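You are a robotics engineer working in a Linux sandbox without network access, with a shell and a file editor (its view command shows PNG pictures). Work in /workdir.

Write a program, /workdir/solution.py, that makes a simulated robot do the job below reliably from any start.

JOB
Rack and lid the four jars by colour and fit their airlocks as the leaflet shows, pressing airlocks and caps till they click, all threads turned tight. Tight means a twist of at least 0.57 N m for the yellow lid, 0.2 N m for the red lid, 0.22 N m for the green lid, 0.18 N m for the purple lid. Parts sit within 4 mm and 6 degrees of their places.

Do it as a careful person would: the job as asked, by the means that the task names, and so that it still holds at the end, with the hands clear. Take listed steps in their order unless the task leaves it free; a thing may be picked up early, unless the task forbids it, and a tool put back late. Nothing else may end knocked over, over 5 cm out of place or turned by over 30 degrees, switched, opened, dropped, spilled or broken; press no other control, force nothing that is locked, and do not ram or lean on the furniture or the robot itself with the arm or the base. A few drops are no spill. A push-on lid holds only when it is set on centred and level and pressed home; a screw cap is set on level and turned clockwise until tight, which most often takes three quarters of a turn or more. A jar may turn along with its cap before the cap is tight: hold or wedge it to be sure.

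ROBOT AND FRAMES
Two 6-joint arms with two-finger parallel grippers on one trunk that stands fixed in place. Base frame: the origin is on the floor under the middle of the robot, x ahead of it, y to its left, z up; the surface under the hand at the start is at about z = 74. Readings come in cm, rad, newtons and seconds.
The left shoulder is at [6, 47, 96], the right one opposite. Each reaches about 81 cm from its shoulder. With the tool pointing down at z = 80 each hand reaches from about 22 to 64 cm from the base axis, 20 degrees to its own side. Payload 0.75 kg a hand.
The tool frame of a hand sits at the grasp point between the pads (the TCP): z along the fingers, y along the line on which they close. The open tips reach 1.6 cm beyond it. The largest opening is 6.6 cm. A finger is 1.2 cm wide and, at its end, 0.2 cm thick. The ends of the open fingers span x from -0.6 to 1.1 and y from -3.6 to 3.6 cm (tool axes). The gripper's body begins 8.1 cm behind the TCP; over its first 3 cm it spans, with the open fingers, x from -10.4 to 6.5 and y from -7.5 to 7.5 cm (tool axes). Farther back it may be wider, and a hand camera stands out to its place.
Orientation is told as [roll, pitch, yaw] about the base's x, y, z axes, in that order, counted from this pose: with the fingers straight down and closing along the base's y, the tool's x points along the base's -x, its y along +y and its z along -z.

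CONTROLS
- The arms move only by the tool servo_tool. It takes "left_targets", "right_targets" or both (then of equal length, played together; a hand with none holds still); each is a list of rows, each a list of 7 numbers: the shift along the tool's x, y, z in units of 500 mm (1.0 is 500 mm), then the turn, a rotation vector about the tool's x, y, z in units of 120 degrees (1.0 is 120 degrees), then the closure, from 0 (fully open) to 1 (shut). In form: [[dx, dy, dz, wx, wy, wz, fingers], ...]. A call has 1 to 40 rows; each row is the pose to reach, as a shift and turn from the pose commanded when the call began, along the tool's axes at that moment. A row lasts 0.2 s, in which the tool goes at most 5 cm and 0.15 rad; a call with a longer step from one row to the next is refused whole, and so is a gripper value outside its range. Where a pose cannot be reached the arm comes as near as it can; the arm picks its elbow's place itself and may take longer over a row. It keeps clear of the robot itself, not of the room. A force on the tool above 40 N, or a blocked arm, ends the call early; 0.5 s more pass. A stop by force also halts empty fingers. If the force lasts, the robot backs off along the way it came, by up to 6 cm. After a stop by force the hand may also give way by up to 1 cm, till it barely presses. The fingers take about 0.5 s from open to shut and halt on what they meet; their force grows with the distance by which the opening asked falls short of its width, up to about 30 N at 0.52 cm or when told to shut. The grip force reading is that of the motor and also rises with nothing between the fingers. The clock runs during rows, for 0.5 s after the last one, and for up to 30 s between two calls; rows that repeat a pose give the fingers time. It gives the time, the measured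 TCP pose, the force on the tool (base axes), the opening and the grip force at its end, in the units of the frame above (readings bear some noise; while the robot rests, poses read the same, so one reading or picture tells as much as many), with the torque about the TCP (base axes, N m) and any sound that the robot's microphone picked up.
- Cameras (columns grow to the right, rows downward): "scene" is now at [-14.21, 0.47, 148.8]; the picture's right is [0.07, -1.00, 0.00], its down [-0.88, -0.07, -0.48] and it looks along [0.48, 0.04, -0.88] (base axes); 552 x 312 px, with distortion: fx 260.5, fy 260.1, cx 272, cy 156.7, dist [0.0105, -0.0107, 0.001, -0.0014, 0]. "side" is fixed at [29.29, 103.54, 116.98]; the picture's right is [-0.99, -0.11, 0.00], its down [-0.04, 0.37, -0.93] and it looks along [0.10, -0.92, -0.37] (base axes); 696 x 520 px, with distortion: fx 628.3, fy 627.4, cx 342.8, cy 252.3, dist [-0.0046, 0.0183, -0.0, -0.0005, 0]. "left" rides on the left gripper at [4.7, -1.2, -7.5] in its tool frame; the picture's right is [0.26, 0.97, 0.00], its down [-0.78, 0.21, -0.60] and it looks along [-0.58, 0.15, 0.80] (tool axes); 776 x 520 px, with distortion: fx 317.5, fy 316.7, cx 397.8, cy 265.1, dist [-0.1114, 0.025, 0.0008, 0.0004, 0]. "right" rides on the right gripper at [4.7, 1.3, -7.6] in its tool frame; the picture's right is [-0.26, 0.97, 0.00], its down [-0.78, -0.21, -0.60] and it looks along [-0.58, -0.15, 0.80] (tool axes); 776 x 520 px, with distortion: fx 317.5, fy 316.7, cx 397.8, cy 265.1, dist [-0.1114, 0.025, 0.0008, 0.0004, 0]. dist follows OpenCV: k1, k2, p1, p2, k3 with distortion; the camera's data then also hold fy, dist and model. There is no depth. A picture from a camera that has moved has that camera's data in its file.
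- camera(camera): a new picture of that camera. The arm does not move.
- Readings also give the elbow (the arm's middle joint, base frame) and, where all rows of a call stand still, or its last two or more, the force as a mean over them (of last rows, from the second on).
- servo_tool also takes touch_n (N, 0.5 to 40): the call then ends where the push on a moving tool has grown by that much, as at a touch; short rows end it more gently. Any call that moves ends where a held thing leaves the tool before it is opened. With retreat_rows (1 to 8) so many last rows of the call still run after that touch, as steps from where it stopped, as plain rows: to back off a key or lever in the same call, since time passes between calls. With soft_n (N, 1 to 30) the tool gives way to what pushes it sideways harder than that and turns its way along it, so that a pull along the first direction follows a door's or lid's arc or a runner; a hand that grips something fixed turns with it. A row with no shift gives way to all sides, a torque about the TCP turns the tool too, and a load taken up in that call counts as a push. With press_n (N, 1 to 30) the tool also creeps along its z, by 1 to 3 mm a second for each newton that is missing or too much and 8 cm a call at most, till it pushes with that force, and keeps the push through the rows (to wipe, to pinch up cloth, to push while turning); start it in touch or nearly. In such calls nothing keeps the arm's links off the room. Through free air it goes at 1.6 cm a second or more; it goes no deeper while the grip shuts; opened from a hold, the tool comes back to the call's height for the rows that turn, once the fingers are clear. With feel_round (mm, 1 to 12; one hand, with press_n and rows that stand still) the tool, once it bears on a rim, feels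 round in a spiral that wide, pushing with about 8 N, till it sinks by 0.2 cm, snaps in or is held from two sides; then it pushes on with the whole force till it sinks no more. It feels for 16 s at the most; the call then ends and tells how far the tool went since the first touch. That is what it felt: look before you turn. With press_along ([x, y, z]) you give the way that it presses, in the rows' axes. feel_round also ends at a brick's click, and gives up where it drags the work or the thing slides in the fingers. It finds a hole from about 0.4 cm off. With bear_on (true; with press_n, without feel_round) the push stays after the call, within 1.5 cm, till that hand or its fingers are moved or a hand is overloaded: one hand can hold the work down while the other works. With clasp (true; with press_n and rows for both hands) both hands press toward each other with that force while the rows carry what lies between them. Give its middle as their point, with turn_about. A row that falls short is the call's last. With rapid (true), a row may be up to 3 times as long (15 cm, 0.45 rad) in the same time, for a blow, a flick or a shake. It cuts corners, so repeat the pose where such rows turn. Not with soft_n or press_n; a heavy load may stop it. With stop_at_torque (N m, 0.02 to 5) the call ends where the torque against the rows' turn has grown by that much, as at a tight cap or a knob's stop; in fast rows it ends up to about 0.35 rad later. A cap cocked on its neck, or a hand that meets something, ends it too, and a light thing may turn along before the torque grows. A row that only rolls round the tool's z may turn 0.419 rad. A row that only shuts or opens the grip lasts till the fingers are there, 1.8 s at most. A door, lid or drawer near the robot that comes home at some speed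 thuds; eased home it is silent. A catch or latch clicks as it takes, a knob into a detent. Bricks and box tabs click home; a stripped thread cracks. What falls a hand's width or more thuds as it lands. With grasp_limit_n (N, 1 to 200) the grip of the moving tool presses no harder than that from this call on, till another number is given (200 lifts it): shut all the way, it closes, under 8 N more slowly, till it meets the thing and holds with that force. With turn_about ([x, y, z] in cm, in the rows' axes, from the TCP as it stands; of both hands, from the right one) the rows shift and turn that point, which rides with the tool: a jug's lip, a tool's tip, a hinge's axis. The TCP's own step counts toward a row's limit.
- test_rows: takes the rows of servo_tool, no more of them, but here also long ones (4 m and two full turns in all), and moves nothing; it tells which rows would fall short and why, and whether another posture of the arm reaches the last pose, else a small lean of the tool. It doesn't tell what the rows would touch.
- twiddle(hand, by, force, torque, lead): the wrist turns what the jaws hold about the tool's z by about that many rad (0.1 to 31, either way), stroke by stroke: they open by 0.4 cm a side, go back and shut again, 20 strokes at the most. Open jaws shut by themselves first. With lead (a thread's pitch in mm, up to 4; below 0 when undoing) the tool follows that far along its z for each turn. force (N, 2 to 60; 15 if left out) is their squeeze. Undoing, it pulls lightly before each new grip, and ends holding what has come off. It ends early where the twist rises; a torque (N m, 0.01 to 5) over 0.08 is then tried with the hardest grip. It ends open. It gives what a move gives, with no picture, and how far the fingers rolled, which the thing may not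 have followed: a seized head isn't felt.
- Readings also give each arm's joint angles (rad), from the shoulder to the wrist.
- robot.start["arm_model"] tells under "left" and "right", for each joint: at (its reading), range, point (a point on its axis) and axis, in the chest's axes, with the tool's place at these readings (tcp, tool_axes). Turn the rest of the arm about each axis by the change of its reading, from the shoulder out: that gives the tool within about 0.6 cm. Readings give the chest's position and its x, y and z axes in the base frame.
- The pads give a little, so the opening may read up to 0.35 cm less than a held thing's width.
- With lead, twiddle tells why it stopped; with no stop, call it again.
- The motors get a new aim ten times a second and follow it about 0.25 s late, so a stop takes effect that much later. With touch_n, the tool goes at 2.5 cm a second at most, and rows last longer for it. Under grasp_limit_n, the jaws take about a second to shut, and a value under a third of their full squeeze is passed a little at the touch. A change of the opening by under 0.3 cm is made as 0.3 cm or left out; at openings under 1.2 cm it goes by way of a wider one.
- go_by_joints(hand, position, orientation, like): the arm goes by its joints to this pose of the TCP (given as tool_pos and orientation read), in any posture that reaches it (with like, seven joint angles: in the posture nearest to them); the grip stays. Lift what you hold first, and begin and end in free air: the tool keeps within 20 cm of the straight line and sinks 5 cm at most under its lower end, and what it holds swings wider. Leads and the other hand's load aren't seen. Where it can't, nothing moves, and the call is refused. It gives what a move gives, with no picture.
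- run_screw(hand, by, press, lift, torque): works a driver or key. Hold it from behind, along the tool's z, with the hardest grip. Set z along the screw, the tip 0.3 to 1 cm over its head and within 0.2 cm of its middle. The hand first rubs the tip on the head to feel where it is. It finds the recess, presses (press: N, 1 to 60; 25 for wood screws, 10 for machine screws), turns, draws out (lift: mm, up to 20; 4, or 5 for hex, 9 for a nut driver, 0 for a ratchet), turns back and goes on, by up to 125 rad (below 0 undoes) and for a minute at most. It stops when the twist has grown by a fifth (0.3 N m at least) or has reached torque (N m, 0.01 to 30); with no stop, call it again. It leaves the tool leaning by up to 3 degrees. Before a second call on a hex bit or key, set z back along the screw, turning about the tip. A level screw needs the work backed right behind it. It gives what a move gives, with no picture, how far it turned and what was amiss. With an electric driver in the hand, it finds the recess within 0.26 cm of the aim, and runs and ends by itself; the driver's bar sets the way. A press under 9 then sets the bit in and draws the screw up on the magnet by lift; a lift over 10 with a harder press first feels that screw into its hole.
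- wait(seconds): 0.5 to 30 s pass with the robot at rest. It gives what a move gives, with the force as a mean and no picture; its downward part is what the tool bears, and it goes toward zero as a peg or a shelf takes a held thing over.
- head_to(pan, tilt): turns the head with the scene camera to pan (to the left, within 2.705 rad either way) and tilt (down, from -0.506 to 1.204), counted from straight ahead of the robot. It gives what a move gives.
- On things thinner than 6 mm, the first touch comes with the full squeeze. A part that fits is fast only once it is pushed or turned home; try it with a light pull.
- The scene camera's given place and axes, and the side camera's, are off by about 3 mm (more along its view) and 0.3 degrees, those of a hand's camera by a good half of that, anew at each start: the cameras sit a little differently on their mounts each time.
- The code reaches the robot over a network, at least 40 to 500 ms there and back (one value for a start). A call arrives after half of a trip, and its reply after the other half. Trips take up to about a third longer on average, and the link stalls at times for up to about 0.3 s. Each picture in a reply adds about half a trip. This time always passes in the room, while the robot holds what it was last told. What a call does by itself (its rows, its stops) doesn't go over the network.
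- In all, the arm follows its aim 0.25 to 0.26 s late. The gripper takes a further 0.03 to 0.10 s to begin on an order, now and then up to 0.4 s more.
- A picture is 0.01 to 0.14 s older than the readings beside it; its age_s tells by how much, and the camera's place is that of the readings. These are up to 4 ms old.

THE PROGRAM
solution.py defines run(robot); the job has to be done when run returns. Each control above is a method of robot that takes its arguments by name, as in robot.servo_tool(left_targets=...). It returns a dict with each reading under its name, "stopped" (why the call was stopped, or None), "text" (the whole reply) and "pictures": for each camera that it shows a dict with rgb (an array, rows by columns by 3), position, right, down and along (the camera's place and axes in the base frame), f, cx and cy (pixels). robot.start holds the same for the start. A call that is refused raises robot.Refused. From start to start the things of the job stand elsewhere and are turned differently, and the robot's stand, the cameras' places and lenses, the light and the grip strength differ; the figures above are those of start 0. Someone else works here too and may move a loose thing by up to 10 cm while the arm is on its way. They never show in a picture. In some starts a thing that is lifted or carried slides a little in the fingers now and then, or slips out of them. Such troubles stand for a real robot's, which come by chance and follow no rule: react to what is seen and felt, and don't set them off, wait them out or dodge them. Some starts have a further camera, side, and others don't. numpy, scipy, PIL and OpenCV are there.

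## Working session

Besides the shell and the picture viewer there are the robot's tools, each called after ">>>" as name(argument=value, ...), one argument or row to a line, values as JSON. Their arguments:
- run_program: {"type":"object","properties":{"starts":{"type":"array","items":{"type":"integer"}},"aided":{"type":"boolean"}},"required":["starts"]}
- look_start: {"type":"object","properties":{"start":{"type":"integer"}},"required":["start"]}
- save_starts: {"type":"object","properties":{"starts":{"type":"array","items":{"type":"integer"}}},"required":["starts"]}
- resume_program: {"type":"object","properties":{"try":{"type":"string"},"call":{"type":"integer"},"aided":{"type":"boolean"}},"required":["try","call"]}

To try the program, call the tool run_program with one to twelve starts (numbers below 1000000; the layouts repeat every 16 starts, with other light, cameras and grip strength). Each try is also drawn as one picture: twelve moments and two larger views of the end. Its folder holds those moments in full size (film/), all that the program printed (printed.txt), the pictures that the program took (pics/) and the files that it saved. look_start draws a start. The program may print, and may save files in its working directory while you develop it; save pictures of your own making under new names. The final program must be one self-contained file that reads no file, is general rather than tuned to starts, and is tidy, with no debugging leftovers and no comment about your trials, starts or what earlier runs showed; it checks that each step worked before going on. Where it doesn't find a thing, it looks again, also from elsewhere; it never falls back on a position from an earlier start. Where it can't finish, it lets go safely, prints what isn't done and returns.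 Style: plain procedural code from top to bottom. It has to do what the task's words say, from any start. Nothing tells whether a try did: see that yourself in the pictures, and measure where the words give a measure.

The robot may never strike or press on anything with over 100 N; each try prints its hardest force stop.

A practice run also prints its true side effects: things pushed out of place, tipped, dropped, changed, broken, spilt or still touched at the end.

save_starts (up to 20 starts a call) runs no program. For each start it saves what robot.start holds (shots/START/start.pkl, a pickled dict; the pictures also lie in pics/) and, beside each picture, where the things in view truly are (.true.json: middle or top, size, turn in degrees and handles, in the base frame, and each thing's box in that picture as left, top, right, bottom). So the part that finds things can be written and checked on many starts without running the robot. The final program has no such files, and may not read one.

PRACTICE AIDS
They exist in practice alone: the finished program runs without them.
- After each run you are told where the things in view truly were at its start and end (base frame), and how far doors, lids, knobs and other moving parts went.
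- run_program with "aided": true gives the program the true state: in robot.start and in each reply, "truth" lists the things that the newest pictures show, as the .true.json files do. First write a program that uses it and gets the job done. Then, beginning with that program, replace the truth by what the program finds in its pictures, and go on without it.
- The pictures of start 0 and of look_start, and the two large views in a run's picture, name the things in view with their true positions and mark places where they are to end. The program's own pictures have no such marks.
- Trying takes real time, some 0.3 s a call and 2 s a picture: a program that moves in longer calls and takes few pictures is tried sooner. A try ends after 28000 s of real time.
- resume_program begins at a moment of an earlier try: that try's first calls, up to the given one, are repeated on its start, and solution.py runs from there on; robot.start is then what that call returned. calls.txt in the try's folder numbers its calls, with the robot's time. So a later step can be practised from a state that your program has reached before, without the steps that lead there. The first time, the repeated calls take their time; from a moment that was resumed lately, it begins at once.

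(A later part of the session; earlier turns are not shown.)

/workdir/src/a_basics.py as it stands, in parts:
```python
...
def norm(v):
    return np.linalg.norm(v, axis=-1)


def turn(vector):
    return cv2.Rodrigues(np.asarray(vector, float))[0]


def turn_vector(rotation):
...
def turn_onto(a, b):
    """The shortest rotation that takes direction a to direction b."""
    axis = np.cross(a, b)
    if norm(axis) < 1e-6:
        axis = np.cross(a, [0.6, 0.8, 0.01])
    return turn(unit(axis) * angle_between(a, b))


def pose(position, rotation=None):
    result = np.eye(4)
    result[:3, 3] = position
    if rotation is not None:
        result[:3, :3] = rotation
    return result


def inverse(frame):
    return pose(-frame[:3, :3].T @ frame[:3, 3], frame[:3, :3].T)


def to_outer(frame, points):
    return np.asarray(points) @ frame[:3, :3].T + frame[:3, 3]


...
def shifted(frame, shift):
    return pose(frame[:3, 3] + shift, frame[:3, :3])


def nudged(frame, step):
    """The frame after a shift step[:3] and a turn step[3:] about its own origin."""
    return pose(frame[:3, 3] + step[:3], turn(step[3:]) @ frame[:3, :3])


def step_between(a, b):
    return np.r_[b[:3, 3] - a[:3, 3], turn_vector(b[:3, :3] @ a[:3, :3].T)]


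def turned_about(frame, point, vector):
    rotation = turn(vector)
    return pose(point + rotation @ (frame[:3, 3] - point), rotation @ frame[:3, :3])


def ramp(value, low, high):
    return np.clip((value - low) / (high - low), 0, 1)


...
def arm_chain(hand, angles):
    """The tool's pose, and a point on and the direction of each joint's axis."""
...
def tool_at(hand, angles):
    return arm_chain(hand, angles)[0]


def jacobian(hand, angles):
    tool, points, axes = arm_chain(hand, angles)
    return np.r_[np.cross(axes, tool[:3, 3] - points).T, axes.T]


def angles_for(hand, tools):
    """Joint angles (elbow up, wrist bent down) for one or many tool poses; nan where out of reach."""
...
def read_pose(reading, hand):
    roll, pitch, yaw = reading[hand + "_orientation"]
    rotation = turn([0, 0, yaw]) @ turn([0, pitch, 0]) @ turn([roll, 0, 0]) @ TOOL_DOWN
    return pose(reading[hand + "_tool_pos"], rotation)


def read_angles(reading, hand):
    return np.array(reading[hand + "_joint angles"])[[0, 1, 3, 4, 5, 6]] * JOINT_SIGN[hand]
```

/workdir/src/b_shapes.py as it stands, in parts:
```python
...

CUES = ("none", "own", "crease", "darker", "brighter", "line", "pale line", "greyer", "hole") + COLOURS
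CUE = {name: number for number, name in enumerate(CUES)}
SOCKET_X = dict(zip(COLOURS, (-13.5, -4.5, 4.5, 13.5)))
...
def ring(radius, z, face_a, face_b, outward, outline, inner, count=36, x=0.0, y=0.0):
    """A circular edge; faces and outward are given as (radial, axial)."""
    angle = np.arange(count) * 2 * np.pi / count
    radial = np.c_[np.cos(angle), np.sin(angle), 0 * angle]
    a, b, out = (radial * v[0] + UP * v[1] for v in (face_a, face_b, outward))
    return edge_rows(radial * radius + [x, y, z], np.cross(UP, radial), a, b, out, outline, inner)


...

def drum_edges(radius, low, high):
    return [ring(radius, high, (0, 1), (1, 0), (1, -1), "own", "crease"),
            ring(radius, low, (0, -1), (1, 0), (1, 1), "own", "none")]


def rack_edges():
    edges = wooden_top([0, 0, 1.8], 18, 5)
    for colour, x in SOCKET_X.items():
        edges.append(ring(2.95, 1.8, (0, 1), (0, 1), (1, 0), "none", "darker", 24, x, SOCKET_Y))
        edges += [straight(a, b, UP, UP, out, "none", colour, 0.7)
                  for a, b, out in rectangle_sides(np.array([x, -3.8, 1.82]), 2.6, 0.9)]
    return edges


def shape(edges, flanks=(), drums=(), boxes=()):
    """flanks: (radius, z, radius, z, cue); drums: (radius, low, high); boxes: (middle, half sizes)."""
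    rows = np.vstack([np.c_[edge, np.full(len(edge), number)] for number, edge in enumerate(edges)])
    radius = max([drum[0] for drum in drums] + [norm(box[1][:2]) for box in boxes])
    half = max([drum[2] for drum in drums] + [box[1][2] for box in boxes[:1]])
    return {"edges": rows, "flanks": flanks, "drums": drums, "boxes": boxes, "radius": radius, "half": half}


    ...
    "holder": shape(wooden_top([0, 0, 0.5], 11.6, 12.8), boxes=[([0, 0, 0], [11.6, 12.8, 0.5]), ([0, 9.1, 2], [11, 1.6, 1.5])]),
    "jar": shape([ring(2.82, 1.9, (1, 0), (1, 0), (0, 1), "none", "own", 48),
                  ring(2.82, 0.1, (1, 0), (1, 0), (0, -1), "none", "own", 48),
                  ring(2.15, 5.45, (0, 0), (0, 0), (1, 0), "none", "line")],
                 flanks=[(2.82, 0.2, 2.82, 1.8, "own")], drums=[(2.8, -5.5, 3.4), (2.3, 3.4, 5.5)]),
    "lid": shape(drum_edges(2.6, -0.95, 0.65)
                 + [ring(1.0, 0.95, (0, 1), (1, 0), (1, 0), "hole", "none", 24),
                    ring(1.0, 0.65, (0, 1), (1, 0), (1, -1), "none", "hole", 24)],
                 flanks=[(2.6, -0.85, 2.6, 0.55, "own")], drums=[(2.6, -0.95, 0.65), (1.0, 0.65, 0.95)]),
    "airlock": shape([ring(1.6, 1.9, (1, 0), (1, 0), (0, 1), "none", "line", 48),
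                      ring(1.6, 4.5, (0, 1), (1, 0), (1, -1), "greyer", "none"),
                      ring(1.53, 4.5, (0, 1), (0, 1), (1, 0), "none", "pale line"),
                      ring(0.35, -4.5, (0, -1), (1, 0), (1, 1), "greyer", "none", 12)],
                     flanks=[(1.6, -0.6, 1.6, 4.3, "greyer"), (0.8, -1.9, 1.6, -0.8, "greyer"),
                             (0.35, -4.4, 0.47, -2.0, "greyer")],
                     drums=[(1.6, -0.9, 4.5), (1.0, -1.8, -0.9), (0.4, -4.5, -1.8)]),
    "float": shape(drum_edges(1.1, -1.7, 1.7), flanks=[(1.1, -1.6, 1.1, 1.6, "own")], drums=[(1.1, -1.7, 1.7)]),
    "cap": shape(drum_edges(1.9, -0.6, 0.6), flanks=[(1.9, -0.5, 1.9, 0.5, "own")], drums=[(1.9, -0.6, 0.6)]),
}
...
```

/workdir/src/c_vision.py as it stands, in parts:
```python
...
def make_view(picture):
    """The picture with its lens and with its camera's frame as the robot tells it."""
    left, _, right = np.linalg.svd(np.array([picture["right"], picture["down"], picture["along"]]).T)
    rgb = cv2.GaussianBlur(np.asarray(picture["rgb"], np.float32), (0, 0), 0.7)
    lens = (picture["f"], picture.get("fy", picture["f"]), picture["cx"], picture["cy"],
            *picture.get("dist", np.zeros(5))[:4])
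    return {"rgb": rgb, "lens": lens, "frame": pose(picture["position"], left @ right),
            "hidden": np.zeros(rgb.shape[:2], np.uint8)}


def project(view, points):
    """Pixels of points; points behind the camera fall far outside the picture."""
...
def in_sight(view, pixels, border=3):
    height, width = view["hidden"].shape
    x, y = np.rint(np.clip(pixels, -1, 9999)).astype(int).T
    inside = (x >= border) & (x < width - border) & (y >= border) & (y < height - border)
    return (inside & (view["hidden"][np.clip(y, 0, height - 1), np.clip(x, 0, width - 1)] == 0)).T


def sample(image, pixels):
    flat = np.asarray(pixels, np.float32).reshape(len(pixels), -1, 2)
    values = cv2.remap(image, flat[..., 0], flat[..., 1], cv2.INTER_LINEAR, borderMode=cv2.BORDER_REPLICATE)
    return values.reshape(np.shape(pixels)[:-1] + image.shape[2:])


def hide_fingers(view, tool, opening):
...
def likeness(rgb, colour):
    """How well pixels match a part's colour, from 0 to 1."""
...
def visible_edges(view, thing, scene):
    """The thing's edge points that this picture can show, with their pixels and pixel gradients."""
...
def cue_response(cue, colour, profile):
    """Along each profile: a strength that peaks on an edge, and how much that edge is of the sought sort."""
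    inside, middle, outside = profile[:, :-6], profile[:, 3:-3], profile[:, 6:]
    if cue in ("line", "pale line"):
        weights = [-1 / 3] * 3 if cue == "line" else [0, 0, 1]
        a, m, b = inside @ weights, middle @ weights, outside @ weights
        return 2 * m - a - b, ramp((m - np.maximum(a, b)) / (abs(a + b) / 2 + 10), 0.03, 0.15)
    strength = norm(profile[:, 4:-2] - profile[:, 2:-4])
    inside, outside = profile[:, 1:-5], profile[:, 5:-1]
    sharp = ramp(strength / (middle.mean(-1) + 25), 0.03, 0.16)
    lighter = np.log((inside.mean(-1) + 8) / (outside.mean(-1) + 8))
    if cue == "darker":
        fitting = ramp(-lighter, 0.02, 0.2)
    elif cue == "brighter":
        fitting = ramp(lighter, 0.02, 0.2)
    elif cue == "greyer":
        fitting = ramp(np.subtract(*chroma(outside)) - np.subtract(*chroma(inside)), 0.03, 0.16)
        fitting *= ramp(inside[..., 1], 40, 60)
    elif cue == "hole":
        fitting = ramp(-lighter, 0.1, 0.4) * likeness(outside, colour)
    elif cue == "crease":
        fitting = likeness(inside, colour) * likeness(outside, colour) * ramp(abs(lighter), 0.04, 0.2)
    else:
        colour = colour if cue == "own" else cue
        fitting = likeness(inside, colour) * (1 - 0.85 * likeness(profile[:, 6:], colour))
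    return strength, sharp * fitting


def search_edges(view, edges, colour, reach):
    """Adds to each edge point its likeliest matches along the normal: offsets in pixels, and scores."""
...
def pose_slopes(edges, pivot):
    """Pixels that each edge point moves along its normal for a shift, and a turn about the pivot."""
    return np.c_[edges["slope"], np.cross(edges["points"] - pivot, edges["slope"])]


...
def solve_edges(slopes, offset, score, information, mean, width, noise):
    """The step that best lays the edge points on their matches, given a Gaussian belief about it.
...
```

```bash
cd /workdir; python3 - <<'E'
import re
s=open('src/b_shapes.py').read()
s=s.replace('ring(2.82, 1.9,','ring(2.81, 1.88,').replace('ring(2.82, 0.1,','ring(2.81, -0.3,').replace('ring(2.15, 5.45,','ring(2.08, 5.48,').replace('(2.82, 0.2, 2.82, 1.8, "own")','(2.81, -0.2, 2.81, 1.8, "own")')
s=s.replace('''def drum_edges(radius, low, high):
    return [ring(radius, high,''','''def drum_edges(radius, low, high):
    return [ring(radius, high - 0.05,''')
s=s.replace('drum_edges(2.6, -0.95, 0.65)','drum_edges(2.585, -0.95, 0.65)').replace('(2.6, -0.85, 2.6, 0.55, "own")','(2.58, -0.85, 2.58, 0.55, "own")').replace('ring(1.0, 0.95,','ring(1.04, 0.95,').replace('ring(1.0, 0.65,','ring(1.04, 0.7,')
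s=s.replace('ring(1.6, 1.9,','ring(1.58, 1.7,').replace('ring(1.6, 4.5,','ring(1.58, 4.5,').replace('ring(1.53, 4.5,','ring(1.51, 4.55,').replace('(1.6, -0.6, 1.6, 4.3, "greyer"), (0.8, -1.9, 1.6, -0.8, "greyer")','(1.53, -0.6, 1.53, 4.3, "greyer"), (0.85, -1.9, 1.6, -0.85, "greyer")')
s=s.replace('drum_edges(1.1, -1.7, 1.7), flanks=[(1.1, -1.6, 1.1, 1.6, "own")]','drum_edges(1.06, -1.7, 1.7), flanks=[(1.05, -1.6, 1.05, 1.6, "own")]')
s=s.replace('shape(drum_edges(1.9, -0.6, 0.6), flanks=[(1.9, -0.5, 1.9, 0.5, "own")], drums','shape([ring(1.88, 0.55, (0, 1), (0, 1), (1, 0), "top", "top", 48)], drums')
s=s.replace('"greyer", "hole")','"greyer", "hole", "top")').replace('[x, -3.8, 1.82]), 2.6, 0.9','[x, -3.82, 1.82]), 2.6, 0.87')
open('src/b_shapes.py','w').write(s)
s=open('src/c_vision.py').read()
s=s.replace('picture["cx"], picture["cy"],','picture["cx"] - 0.5, picture["cy"] - 0.5,')
s=s.replace('''    elif cue == "crease":''','''    elif cue == "top":
        fitting = likeness(inside, colour) * ramp(lighter, 0.0, 0.15)
    elif cue == "crease":''')
open('src/c_vision.py','w').write(s)
E
cat > src/d_world.py <<'E'


# ---------------------------------------------------------------- the belief about arms and things
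# One Kalman filter holds the errors of both arms, those of the cameras, and each thing's pose
# relative to what carries it. A twist is a small motion: velocity at the origin, then turn.

OFFSETS, BASE, FLEX, PLAY, MOUNT = slice(0, 6), slice(6, 12), slice(12, 18), slice(18, 24), slice(24, 30)
ARM_SPREAD = np.r_[0.02, 0.015, 0.015, 0.06, 0.045, 0.05, [0.6] * 3, [0.004] * 3,
                   1e-5, 0.002, 0.004, 0.006, 0.015, 1e-5, [0.03] * 3, [0.002] * 3, [0.2, 0.2, 0.3], [0.004] * 3]
HEAD_SPREAD = np.r_[[0.4] * 3, [0.006] * 3]
SLOTS = {"left": slice(0, 30), "right": slice(30, 60), "scene": slice(60, 66)}
STATE_SIZE = 66 + 6 * 23
LINK_WEIGHTS = np.array([0.0, 9.0, 6.0, 4.0, 0.0, 9.0])

ROBOT = {}
ARM = {}
THINGS = {}
BELIEF = {}


def spread(sideways, vertical, tilt, spin=1e-3):
    return np.array([sideways, sideways, vertical, tilt, tilt, spin])


def begin(robot):
    start = robot.start
    ROBOT.update(robot=robot, reading=start, heard="")
    THINGS.clear()
    BELIEF.update(errors=np.zeros(66), cov=np.diag(np.r_[ARM_SPREAD, ARM_SPREAD, HEAD_SPREAD,
                                                         np.ones(STATE_SIZE - 66)] ** 2))
    for hand in HANDS:
        ARM[hand] = {"mount": inverse(read_pose(start, hand)) @ make_view(start["pictures"][hand])["frame"],
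                     "closure": 0.0, "in_step": False}
    take_reading(start)
    for hand in HANDS:
        ARM[hand]["command"] = ARM[hand]["angles"] + LAG_MIDDLE


def take_reading(reading):
    ROBOT["reading"] = reading
    for hand in HANDS:
        ARM[hand].update(angles=read_angles(reading, hand), opening=reading[hand + "_grip_width"])
        match_angles(hand, read_pose(reading, hand))
    refresh()


def match_angles(hand, told):
    """Trims the joint angles, which are read coarsely, to the tool pose, which is read finely."""
    slopes = jacobian(hand, ARM[hand]["angles"]) * np.c_[[1, 1, 1, 20, 20, 20]]
    miss = step_between(tool_at(hand, ARM[hand]["angles"]), told) * [1, 1, 1, 20, 20, 20]
    ARM[hand]["angles"] = ARM[hand]["angles"] + np.linalg.solve(slopes.T @ slopes + np.eye(6), slopes.T @ miss)


def gravity_load(hand, angles):
    tool, points, axes = arm_chain(hand, angles)
    middles = (points + np.vstack([points[1:], points[5]])) / 2
    return np.array([axes[j] @ np.cross(UP, LINK_WEIGHTS[j:] @ (middles[j:] - points[j])) for j in range(6)]) / 100


def base_error(hand):
    error = BELIEF["errors"][SLOTS[hand]][BASE]
    return shifted(turned_about(np.eye(4), SHOULDER[hand], error[3:]), error[:3])


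def joint_error(hand, angles):
    errors = BELIEF["errors"][SLOTS[hand]]
    return errors[OFFSETS] + errors[FLEX] * gravity_load(hand, angles)


def true_angles(hand):
    return ARM[hand]["angles"] + joint_error(hand, ARM[hand]["angles"])


def carrier_pose(name):
    if name is None:
        return np.eye(4)
    return ARM[name]["tool"] if name in HANDS else carrier_pose(THINGS[name]["on"]) @ THINGS[name]["local"]


def refresh():
    for hand in HANDS:
        ARM[hand]["tool"] = nudged(base_error(hand) @ tool_at(hand, true_angles(hand)),
                                   BELIEF["errors"][SLOTS[hand]][PLAY])
    for thing in THINGS.values():
        thing["pose"] = carrier_pose(thing["name"])


def forget(slots, deviations):
    cov = BELIEF["cov"]
    cov[slots, :] = 0
    cov[:, slots] = 0
    cov[slots, slots] = np.diag(np.square(deviations))


def loosen(thing, deviations):
    BELIEF["cov"][thing["slots"], thing["slots"]] += np.diag(np.square(deviations))


def set_thing(thing, frame, deviations, on=None):
    """Believes anew where a thing is, and what carries it."""
    thing.update(on=on, local=inverse(carrier_pose(on)) @ frame, known=True, misses=0)
    forget(thing["slots"], deviations)
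    refresh()


def add_thing(name, kind, colour):
    first = 66 + 6 * len(THINGS)
    THINGS[name] = {"name": name, "kind": kind, "colour": colour, "slots": slice(first, first + 6), "on": None,
                    "local": np.eye(4), "pose": np.eye(4), "known": False, "misses": 0, "match": 0.0, "share": 0.0}
    return THINGS[name]


def known_things():
    return [thing for thing in THINGS.values() if thing["known"]]


def step_twists(axes, pivot):
    return np.block([[axes, np.cross(pivot, axes.T).T], [np.zeros((3, 3)), axes]])


def carrier_twists(name):
    """How a hand or thing moves for a change of each number in the state."""
    if name is None:
        return np.zeros((6, STATE_SIZE))
    if name not in HANDS:
        thing = THINGS[name]
        twists = carrier_twists(thing["on"])
        twists[:, thing["slots"]] = step_twists(carrier_pose(thing["on"])[:3, :3], thing["pose"][:3, 3])
        return twists
    twists = np.zeros((6, STATE_SIZE))
    _, points, axes = arm_chain(name, true_angles(name))
    own = twists[:, SLOTS[name]]
    own[:, OFFSETS] = np.r_[np.cross(points, axes).T, axes.T]
    own[:, FLEX] = own[:, OFFSETS] * gravity_load(name, ARM[name]["angles"])
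    own[:, BASE] = step_twists(np.eye(3), SHOULDER[name])
    own[:, PLAY] = step_twists(np.eye(3), ARM[name]["tool"][:3, 3])
    return twists


def place_camera(view):
    """Puts the view's camera where the belief has it, and returns its twists."""
    camera = view["camera"]
    errors = BELIEF["errors"][SLOTS[camera]]
    if camera == "scene":
        view["frame"] = nudged(view["told"], errors)
        twists = np.zeros((6, STATE_SIZE))
        twists[:, SLOTS[camera]] = step_twists(np.eye(3), view["frame"][:3, 3])
    else:
        view["frame"] = ARM[camera]["tool"] @ nudged(ARM[camera]["mount"], errors[MOUNT])
        twists = carrier_twists(camera)
        twists[:, SLOTS[camera]][:, MOUNT] = step_twists(ARM[camera]["tool"][:3, :3], view["frame"][:3, 3])
    return twists


def apply_step(step):
    BELIEF["errors"] += step[:66]
    for thing in known_things():
        thing["local"] = nudged(thing["local"], step[thing["slots"]])
    refresh()


def matched_edges(view, thing, reach):
    edges = visible_edges(view, thing, known_things())
    return search_edges(view, edges, thing["colour"], reach) if len(edges["pixels"]) >= 6 else None


def correct_belief(view, things, reaches, keep=True):
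    """Fits the whole belief to the edges of these things; with keep its doubt shrinks too."""
    root = np.linalg.cholesky(BELIEF["cov"] + 1e-12 * np.eye(STATE_SIZE))
    total, gained = np.zeros(STATE_SIZE), np.eye(STATE_SIZE)
    for reach in reaches:
        own = place_camera(view)
        found = [(thing, matched_edges(view, thing, reach)) for thing in things]
        found = [(thing, edges) for thing, edges in found if edges]
        if not found:
            break
        slopes = np.vstack([pose_slopes(edges, 0) @ ((carrier_twists(thing["name"]) - own) @ root)
                            for thing, edges in found])
        offset, score = (np.vstack([edges[key] for _, edges in found]) for key in ("offset", "score"))
        step, weight, _ = solve_edges(slopes, offset, score, np.eye(STATE_SIZE), -total, reach / 2, 1.2)
        gained = np.eye(STATE_SIZE) + slopes.T @ (slopes * weight[:, None])
        total += step
        apply_step(root @ step)
    if keep:
        cov = root @ np.linalg.solve(gained, root.T)
        BELIEF["cov"] = (cov + cov.T) / 2
    place_camera(view)
    return root @ total


def colour_marks():
    marks = []
    for thing in known_things():
        if thing["kind"] == "rack":
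            marks += [(to_outer(thing["pose"], [x + side, -3.8, 1.8]), colour)
                      for colour, x in SOCKET_X.items() for side in (-1.6, 1.6)]
        elif thing["kind"] in ("lid", "cap", "float"):
            marks.append((thing["pose"][:3, 3], thing["colour"]))
    return np.array([mark[0] for mark in marks]), np.array([mark[1] for mark in marks])


def align_roughly(view):
    """Finds a hand camera that may be many degrees off, by laying the known patches of colour on the picture."""
    twists = place_camera(view)
    points, colours = colour_marks()
    maps = {colour: (likeness(view["rgb"], colour) * (view["hidden"] == 0)).astype(np.float32)
            for colour in set(colours)}
    root = np.linalg.cholesky(twists @ BELIEF["cov"] @ twists.T)
    mean, cov, random = np.zeros(6), np.eye(6), np.random.default_rng(0)
    for blur in (9, 6, 4, 4):
        tries = random.multivariate_normal(mean, cov, 2500)
        moves = (tries @ root.T)[:, None]
        pixels = project(view, points - moves[..., :3] - np.cross(moves[..., 3:], points))
        seen = np.zeros(pixels.shape[:2])
        for colour, colour_map in maps.items():
            seen[:, colours == colour] = sample(cv2.GaussianBlur(colour_map, (0, 0), blur), pixels[:, colours == colour])
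        worth = np.where(in_sight(view, pixels), np.log(0.05 + seen), -1.0).sum(1) - 0.25 * (tries ** 2).sum(1)
        best = tries[np.argsort(-worth)[:50]]
        mean, cov = best.mean(0), 1.2 * np.cov(best.T)
    apply_step(BELIEF["cov"] @ twists.T @ np.linalg.solve(root.T, mean))
    place_camera(view)


def take_view(camera):
    view = make_view(ROBOT["robot"].camera(camera=camera)["pictures"][camera])
    view.update(camera=camera, told=view["frame"])
    if camera in HANDS:
        match_angles(camera, view["told"] @ inverse(ARM[camera]["mount"]))
        play = slice(SLOTS[camera].start + PLAY.start, SLOTS[camera].start + PLAY.stop)
        forget(play, ARM_SPREAD[PLAY])
        BELIEF["errors"][play] = 0
        refresh()
    place_camera(view)
    if camera in HANDS:
        hide_fingers(view, ARM[camera]["tool"], ARM[camera]["opening"])
    return view
E
cat > src/f_motion.py <<'E'


# ---------------------------------------------------------------- moving
# The soft joints rest short of their command: by LAG_MIDDLE, and by LAG_SPAN against their last motion.

LAG_MIDDLE = np.array([0.0, -0.017, -0.006, 0.0, -0.001, 0.0])
LAG_SPAN = np.array([0.003, 0.014, 0.006, 0.0025, 0.004, 0.0035])
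FULL_OPENING = 6.6


def goal_angles(hand, tools):
    """The true joint angles at which the hand truly has these poses."""
    return angles_for(hand, inverse(base_error(hand)) @ tools)


def commands_along(hand, path):
    """Joint commands that lead the soft arm along a path of true joint angles."""
    last = ARM[hand]["angles"]
    side = np.clip((ARM[hand]["command"] - last - LAG_MIDDLE) / LAG_SPAN, -1, 1)
    commands = []
    for angles in path:
        motor = angles - joint_error(hand, angles)
        side = np.clip(side + (motor - last) / 0.0015, -1, 1)
        commands.append(motor + LAG_MIDDLE + side * LAG_SPAN)
        last = motor
    return commands


def send_rows(hand_poses, **options):
    """One servo call through commanded poses, for one hand or both."""
    targets = {}
    for hand, frames in hand_poses.items():
        start = inverse(tool_at(hand, ARM[hand]["command"]))
        steps = [start @ frame for frame in frames]
        targets[hand + "_targets"] = [[float(v) for v in (*step[:3, 3] / 50, *turn_vector(step[:3, :3]) / (120 * DEG),
                                                          ARM[hand]["closure"])] for step in steps]
    reading = ROBOT["robot"].servo_tool(**targets, **options)
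    ROBOT["heard"] += reading["text"]
    take_reading(reading)
    return reading


def follow(paths, rest=1, **options):
    """Leads the hands along paths of true joint angles. False if the move was stopped."""
    count = max(len(path) for path in paths.values()) + rest
    paths = {hand: list(path) + [path[-1]] * (count - len(path)) for hand, path in paths.items()}
    commands = {hand: commands_along(hand, path) for hand, path in paths.items()}
    before = {hand: ARM[hand]["angles"] for hand in paths}
    for rows in np.array_split(np.arange(count), -(-count // 22)):
        reading = send_rows({hand: [tool_at(hand, commands[hand][i]) for i in rows] for hand in paths}, **options)
        for hand in paths:
            ARM[hand]["command"] = commands[hand][rows[-1]]
        if reading["stopped"]:
            for hand in paths:
                ARM[hand].update(command=ARM[hand]["angles"] + LAG_MIDDLE, in_step=False)
            return False
    for hand, path in paths.items():
        arm = ARM[hand]
        miss = true_angles(hand) - path[-1]
        moved = abs(arm["angles"] - before[hand]) > 0.004
        arm["command"] = arm["command"] + miss * moved * (0.5 if arm["in_step"] else 1.0)
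        arm["in_step"] = True
    return True


def line_poses(start, end, speed):
    """Poses along a straight line at about this many cm a second."""
    step = step_between(start, end)
    count = int(max(norm(step[:3]) / (0.2 * speed), norm(step[3:]) / min(0.1, 0.025 * speed))) + 1
    return np.array([nudged(start, step * (i + 1) / count) for i in range(count)])


def go_straight(hand, goal, speed=10.0, rest=1, **options):
    return follow({hand: goal_angles(hand, line_poses(ARM[hand]["tool"], goal, speed))}, rest, **options)


def settle(hand, goal, within=0.08, tries=4):
    """Repeats small corrections till the hand rests at the goal."""
    for _ in range(tries):
        miss = step_between(ARM[hand]["tool"], goal)
        if norm(miss[:3] * [1, 1, 0.5]) < within and norm(miss[3:]) < 0.15 * within:
            break
        go_straight(hand, goal, 3.0)


def set_opening(hand, opening, **options):
    ARM[hand]["closure"] = float(np.clip(1 - opening / FULL_OPENING, 0, 1))
    return send_rows({hand: [tool_at(hand, ARM[hand]["command"])]}, **options)


def joint_path(hand, start, end, speed=17.0):
    probes = [tool_at(hand, start + (end - start) * s) for s in np.linspace(0, 1, 7)]
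    steps = np.array([step_between(a, b) for a, b in zip(probes, probes[1:])])
    count = int(6 * max(norm(steps[:, :3]).max() / (0.2 * speed), norm(steps[:, 3:]).max() / 0.11)) + 1
    return [start + (end - start) * (i + 1) / count for i in range(count)]
E
cat > src/x_dev.py <<'E'


import pickle, time, types, traceback
np.set_printoptions(precision=2, suppress=True, linewidth=190)
LOG = []
def logged(robot):
    def slim(r):
        r = dict(r)
        r["pictures"] = {c: dict(p, rgb=cv2.imencode(".png", p["rgb"], [cv2.IMWRITE_PNG_COMPRESSION, 1])[1]) for c, p in r.get("pictures", {}).items()}
        return r
    def wrap(name):
        def call(**kw):
            r = getattr(robot, name)(**kw)
            LOG.append((name, kw, slim(r)))
            return r
        return call
    LOG.append(("start", {}, slim(robot.start)))
    return types.SimpleNamespace(start=robot.start, Refused=robot.Refused, **{n: wrap(n) for n in ("servo_tool", "camera", "head_to", "wait", "twiddle", "test_rows", "go_by_joints")})
def extra(r):
    return [l for l in r["text"].split("\n") if not l.startswith(("t:", "left_", "right_", "chest", "head pan", "left joints", "right joints"))]
def truth(name):
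    return [t for t in ROBOT["reading"]["truth"] if t["name"] == name]
def say(tag, hand, name=None):
    r = ROBOT["reading"]
    print(len(LOG) - 1, tag, ARM[hand]["tool"][:3, 3], "F", r[hand + "_ft_force"], "T", r[hand + "_wrist_torque"], "w", r[hand + "_grip_width"], r[hand + "_finger_force"], r["stopped"], extra(r),
          *([(t["centre"], t["yaw"], t["tilt"]) for t in truth(name)] if name else []))
def aided_things():
    n = 0
    for t in ROBOT["reading"]["truth"]:
        w = t["name"].split(); k = w[-1]; n += 1
        if t["tilt"]: continue
        th = add_thing("rack" if k == "rack" else w[0] + " " + k if k in ("jar", "lid") else f"{k} {n}", k, w[0])
        set_thing(th, pose(t["centre"], turn([0, 0, t["yaw"] * DEG * (k == "rack")])), spread(0.05, 0.01, 0.001, 0.01))
def down(p, yaw=0, tilt=0):
    return pose(p, turn([0, 0, yaw * DEG]) @ turn([0, -tilt * DEG, 0]) @ TOOL_DOWN)
def jgo(goals):
    return follow({h: joint_path(h, true_angles(h), goal_angles(h, g)) for h, g in goals.items()}, 2)
def dlook(h, first=False):
    v = take_view(h)
    if first: align_roughly(v)
    correct_belief(v, known_things(), (14, 8, 4, 3) if first else (8, 4, 3))
    return v
def run(robot):
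    try:
        experiment(logged(robot))
    except Exception:
        print(traceback.format_exc()[-1500:])
    pickle.dump(LOG, open("log.pkl", "wb"))
E
cat > exp.sh <<'E'
#!/bin/bash
cat /workdir/src/[a-j]_*.py /workdir/src/x_dev.py $1 > /workdir/solution.py
E
chmod +x exp.sh; mkdir -p ex; cat > ex/e1.py <<'E'
def calib(robot):
    begin(robot); aided_things()
    dlook("left", True); dlook("right", True)
    for a, b in ((down([33, 30, 95], -70, 20), down([36, -12, 95], 70, 20)), (down([40, 38, 95], 50, 0), down([42, -15, 96], -50, 0)), (down([40, 27, 94], -10, 0), down([38, -8, 94], 10, 0))):
        jgo({"left": a, "right": b}); dlook("left", True); dlook("right", True)
    for h in HANDS: print(h, BELIEF["errors"][SLOTS[h]][OFFSETS] / DEG, BELIEF["errors"][SLOTS[h]][BASE], BELIEF["errors"][SLOTS[h]][MOUNT])
def experiment(robot):
    calib(robot); h = "left"
    jgo({"right": down([30, -30, 100], 30)})
    rack = THINGS["rack"]; jar = THINGS["yellow jar"]; N = "yellow banded jar"
    g = down(jar["pose"][:3, 3] + [0, 0, 5.6], 0)
    jgo({h: shifted(g, 4 * UP)}); dlook(h)
    for k in range(5):
        go_straight(h, shifted(g, 3 * UP), 3); print("miss", step_between(shifted(g, 3 * UP), ARM[h]["tool"]) * [1, 1, 1, 57, 57, 57])
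    go_straight(h, g, 4); say("at", h, N)
    set_opening(h, 0); say("grip", h, N); set_thing(jar, jar["pose"], spread(.2, .2, .03), h)
    go_straight(h, shifted(g, 6 * UP), 6); say("lift", h, N); dlook(h); print(jar["pose"][:3, 3], jar["pose"][:3, 2])
    seat = to_outer(rack["pose"], [-13.5, .6, 1.8 + 5.5])
    def tool_for(thing, p):
        return pose(p, turn_onto(thing["pose"][:3, 2], UP) @ thing["pose"][:3, :3]) @ inverse(thing["local"])
    go_straight(h, tool_for(jar, seat + 3 * UP), 8); go_straight(h, tool_for(jar, seat + 1.2 * UP), 4); dlook(h)
    settle(h, tool_for(jar, seat + .6 * UP)); say("over", h, N); print(seat, jar["pose"][:3, 3]); take_view("scene")
    go_straight(h, tool_for(jar, seat - 4 * UP), 2.5, touch_n=6); say("in", h, N)
    take_reading(robot.wait(seconds=1)); say("wait", h, N)
    send_rows({h: [tool_at(h, ARM[h]["command"])] * 3}); say("zero", h, N)
    send_rows({h: [tool_at(h, ARM[h]["command"])] * 8}, press_n=5); say("press", h, N); dlook(h)
    ARM[h].update(command=ARM[h]["angles"] + LAG_MIDDLE)
    for k in range(3):
        c = tool_at(h, ARM[h]["command"]); send_rows({h: [c @ pose([0, 0, 0], turn([0, 0, .1 * min(i + 1, 4)])) for i in range(6)]}); ARM[h]["command"][5] += .4; say("twist", h, N)
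    set_opening(h, 6.6); say("open", h, N); set_thing(jar, jar["pose"], spread(.2, .2, .02), "rack")
    go_straight(h, shifted(ARM[h]["tool"], 6 * UP)); say("up", h, "jar rack"); dlook(h); print(jar["pose"][:3, 3])
    robot.camera(camera="side")
    # lid
    lid = THINGS["yellow lid"]; N = "yellow lid"; g = down(lid["pose"][:3, 3] + [0, 0, 1.1], 60)
    jgo({h: shifted(g, 15 * UP)}); go_straight(h, shifted(g, 4 * UP)); dlook(h); settle(h, shifted(g, 3 * UP)); go_straight(h, g, 4); say("at", h, N)
    set_opening(h, 0); say("grip", h, N); set_thing(lid, lid["pose"], spread(.2, .2, .05), h)
    go_straight(h, shifted(g, 15 * UP), 8); say("lift", h, N); dlook(h); print(lid["local"][:3, 2:].T)
    top = to_outer(jar["pose"], [0, 0, 5.5 + .95])
    go_straight(h, tool_for(lid, top + 3 * UP)); dlook(h); top = to_outer(jar["pose"], [0, 0, 5.5 + .95]); go_straight(h, tool_for(lid, top + 1 * UP), 4); settle(h, tool_for(lid, top + .5 * UP)); say("over", h, N); dlook(h); robot.camera(camera="side")
    send_rows({h: [tool_at(h, ARM[h]["command"])] * 10}, press_n=4); say("press", h, N); take_view(h); robot.camera(camera="side")
    for k in range(7):
        c = tool_at(h, ARM[h]["command"]); send_rows({h: [c @ pose([0, 0, 0], turn([0, 0, .125 * min(i + 1, 4)])) for i in range(6)]}, press_n=4); say("twist %.2f" % ARM[h]["angles"][5], h, N); print("     ", [(t["centre"], t["yaw"]) for t in truth("yellow banded jar") + truth("jar rack")])
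    take_view(h); robot.camera(camera="side")
    set_opening(h, 6.6); ARM[h].update(command=ARM[h]["angles"] + LAG_MIDDLE, in_step=False); say("open", h, N); set_thing(lid, lid["pose"], spread(.2, .2, .02), "yellow jar")
    go_straight(h, shifted(ARM[h]["tool"], 8 * UP)); say("up", h, N); jgo({h: down([35, 45, 100])})
    # drag the rack
    h = "right"; N = "jar rack"; p = to_outer(rack["pose"], [13.5, .6, 1.8]); set_opening(h, 0)
    jgo({h: down(p + 12 * UP, 30, 0)}); go_straight(h, down(p + 0 * UP, 30)); say("in hole", h, N)
    for k in range(5):
        go_straight(h, down(p + [-1.2 * (k + 1), 0, 0], 30), 3); say("drag", h, N)
    go_straight(h, shifted(ARM[h]["tool"], [1, 0, 8]))
E
./exp.sh ex/e1.py
```

```text
(no output)
```

>>> run_program(
  starts=[0],
  aided=true,
)

```text
start 0: the program ran to its end; ended at 130 s after 79 calls; force stops 0; side effects: none; picture: runs/005_start0/film.png
truly, at the start (base frame, cm): jar rack middle [41.4, 13.1, 75.8], turned -85.0 degrees; yellow banded jar middle [48.4, 37.2, 80.5], turned -90.0 degrees; blue float middle [42.7, -20.2, 76.7], turned 79.0 degrees; red banded jar middle [49.5, 55.4, 80.5], turned -96.0 degrees; blue float middle [37.7, -18.7, 76.7], turned -24.0 degrees; green banded jar middle [39.6, 52.8, 80.5], turned -90.0 degrees; blue float middle [27.3, -10.5, 76.7], turned 173.0 degrees; purple banded jar middle [48.4, 45.0, 80.5], turned -90.0 degrees; blue float middle [42.5, -29.2, 76.7], turned -116.0 degrees; yellow lid middle [30.8, 45.0, 75.9], turned -90.0 degrees; clear airlock middle [48.1, -12.3, 79.8], turned -90.0 degrees; white dust cap middle [34.1, -12.3, 75.6], turned -90.0 degrees; red lid middle [39.6, 37.2, 75.9], turned -90.0 degrees; clear airlock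 middle [61.0, -22.1, 75.6], turned 172.0 degrees; white dust cap middle [29.6, -18.1, 75.6], turned -90.0 degrees; green lid middle [30.8, 37.2, 75.9], turned -90.0 degrees
truly, at the end (base frame, cm): jar rack middle [41.5, 13.2, 75.8], turned -86.0 degrees; yellow banded jar middle [41.1, 26.5, 80.5], turned -175.0 degrees; blue float middle [42.7, -20.2, 76.7], turned 79.0 degrees; red banded jar middle [49.5, 55.4, 80.5], turned -96.0 degrees; blue float middle [37.7, -18.7, 76.7], turned -24.0 degrees; green banded jar middle [39.6, 52.8, 80.5], turned -90.0 degrees; blue float middle [27.3, -10.5, 76.7], turned 173.0 degrees; purple banded jar middle [48.4, 45.0, 80.5], turned -90.0 degrees; blue float middle [42.5, -29.2, 76.7], turned -116.0 degrees; yellow lid middle [41.1, 26.5, 86.2], turned 69.0 degrees; clear airlock middle [48.1, -12.3, 79.8], turned -90.0 degrees; white dust cap middle [34.1, -12.3, 75.6], turned -90.0 degrees; red lid middle [39.6, 37.2, 75.9], turned -90.0 degrees; clear airlock middle [61.0, -22.1, 75.6], turned 172.0 degrees; white dust cap middle [29.6, -18.1, 75.6], turned -90.0 degrees; green lid middle [30.8, 37.2, 75.9], turned -90.0 degrees
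] F [6.8, -4.0, 13.5] T [0.48, 0.66, 0.01] w 5.1 29.9 None [] ([41.0, 26.6, 87.0], -89.0, 1)
66 twist -1.10 [40.87 26.68 88.1 ] F [0.7, -2.6, 11.0] T [0.16, 0.1, 0.19] w 5.1 29.4 None [] ([40.8, 26.6, 87.1], -117.0, 1)
      [([41.3, 27.0, 80.7], -156.0), ([41.4, 13.2, 75.8], -86.0)]
67 twist -0.61 [40.91 26.88 88.27] F [-2.2, 1.3, 5.5] T [0.05, -0.13, 0.15] w 5.1 29.9 None [] ([40.9, 26.8, 87.3], -146.0, 1)
      [([41.7, 27.1, 80.8], -160.0), ([41.4, 13.2, 75.8], -86.0)]
68 twist -0.10 [40.96 26.9  88.36] F [-6.4, 4.3, 4.9] T [-0.01, -0.07, 0.0] w 5.1 30.0 None [] ([41.0, 26.9, 87.4], -175.0, 1)
      [([41.9, 26.9, 80.9], -165.0), ([41.4, 13.2, 75.8], -86.0)]
69 twist 0.40 [41.16 26.78 88.31] F [-1.8, 0.7, 9.4] T [0.04, -0.27, 0.01] w 5.1 30.2 None [] ([41.2, 26.8, 87.3], 156.0, 2)
      [([41.9, 26.5, 80.9], -168.0), ([41.4, 13.2, 75.8], -86.0)]
70 twist 0.89 [41.15 26.64 88.14] F [3.0, -2.6, 10.4] T [-0.04, 0.36, 0.03] w 5.1 30.5 None [] ([41.2, 26.6, 87.2], 128.0, 2)
      [([41.4, 26.4, 80.8], -169.0), ([41.4, 13.2, 75.8], -86.0)]
71 twist 1.39 [41.02 26.74 87.72] F [1.4, -1.7, 6.1] T [0.06, 0.29, 0.07] w 5.1 29.3 None [] ([41.1, 26.7, 86.7], 99.0, 1)
      [([40.9, 26.8, 80.6], -169.0), ([41.4, 13.2, 75.8], -86.0)]
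72 twist 1.90 [41.03 26.7  87.15] F [3.1, -3.4, 14.8] T [0.44, 0.83, 0.13] w 5.1 29.5 None [] ([41.1, 26.6, 86.2], 71.0, 1)
      [([41.2, 26.6, 80.5], -173.0), ([41.5, 13.2, 75.8], -86.0)]
75 open [41.05 26.73 87.16] F [-1.7, 1.7, -0.7] T [-0.08, 0.05, 0.01] w 6.59 0.2 None [] ([41.3, 26.4, 86.2], 69.0, 1)
76 up [40.97 26.8  93.65] F [-0.7, -0.3, -8.9] T [-0.09, -0.3, -0.03] w 6.59 0.1 None [] ([41.1, 26.5, 86.2], 69.0, 0)
Traceback (most recent call last):
  File "solution.py", line 857, in run
    experiment(logged(robot))
    ~~~~~~~~~~^^^^^^^^^^^^^^^
  File "solution.py", line 908, in experiment
    jgo({h: down(p + 12 * UP, 30, 0)}); go_straight(h, down(p + 0 * UP, 30)); say("in hole", h, N)
    ~~~^^^^^^^^^^^^^^^^^^^^^^^^^^^^^^^
  File "solution.py", line 849, in jgo
    return follow({h: joint_path(h, true_angles(h), goal_angles(h, g)) for h, g in goals.items()}, 2)
                      ~~~~~~~~~~^^^^^^^^^^^^^^^^^^^^^^^^^^^^^^^^^^^^^^
  File "solution.py", line 811, in joint_path
    count = int(6 * max(norm(steps[:, :3]).max() / (0.2 * speed), norm(steps[:, 3:]).max() / 0.11)) + 1
            ~~~^^^^^^^^^^^^^^^^^^^^^^^^^^^^^^^^^^^^^^^^^^^^^^^^^^^^^^^^^^^^^^^^^^^^^^^^^^^^^^^^^^^^
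ValueError: cannot convert float NaN to integer
```

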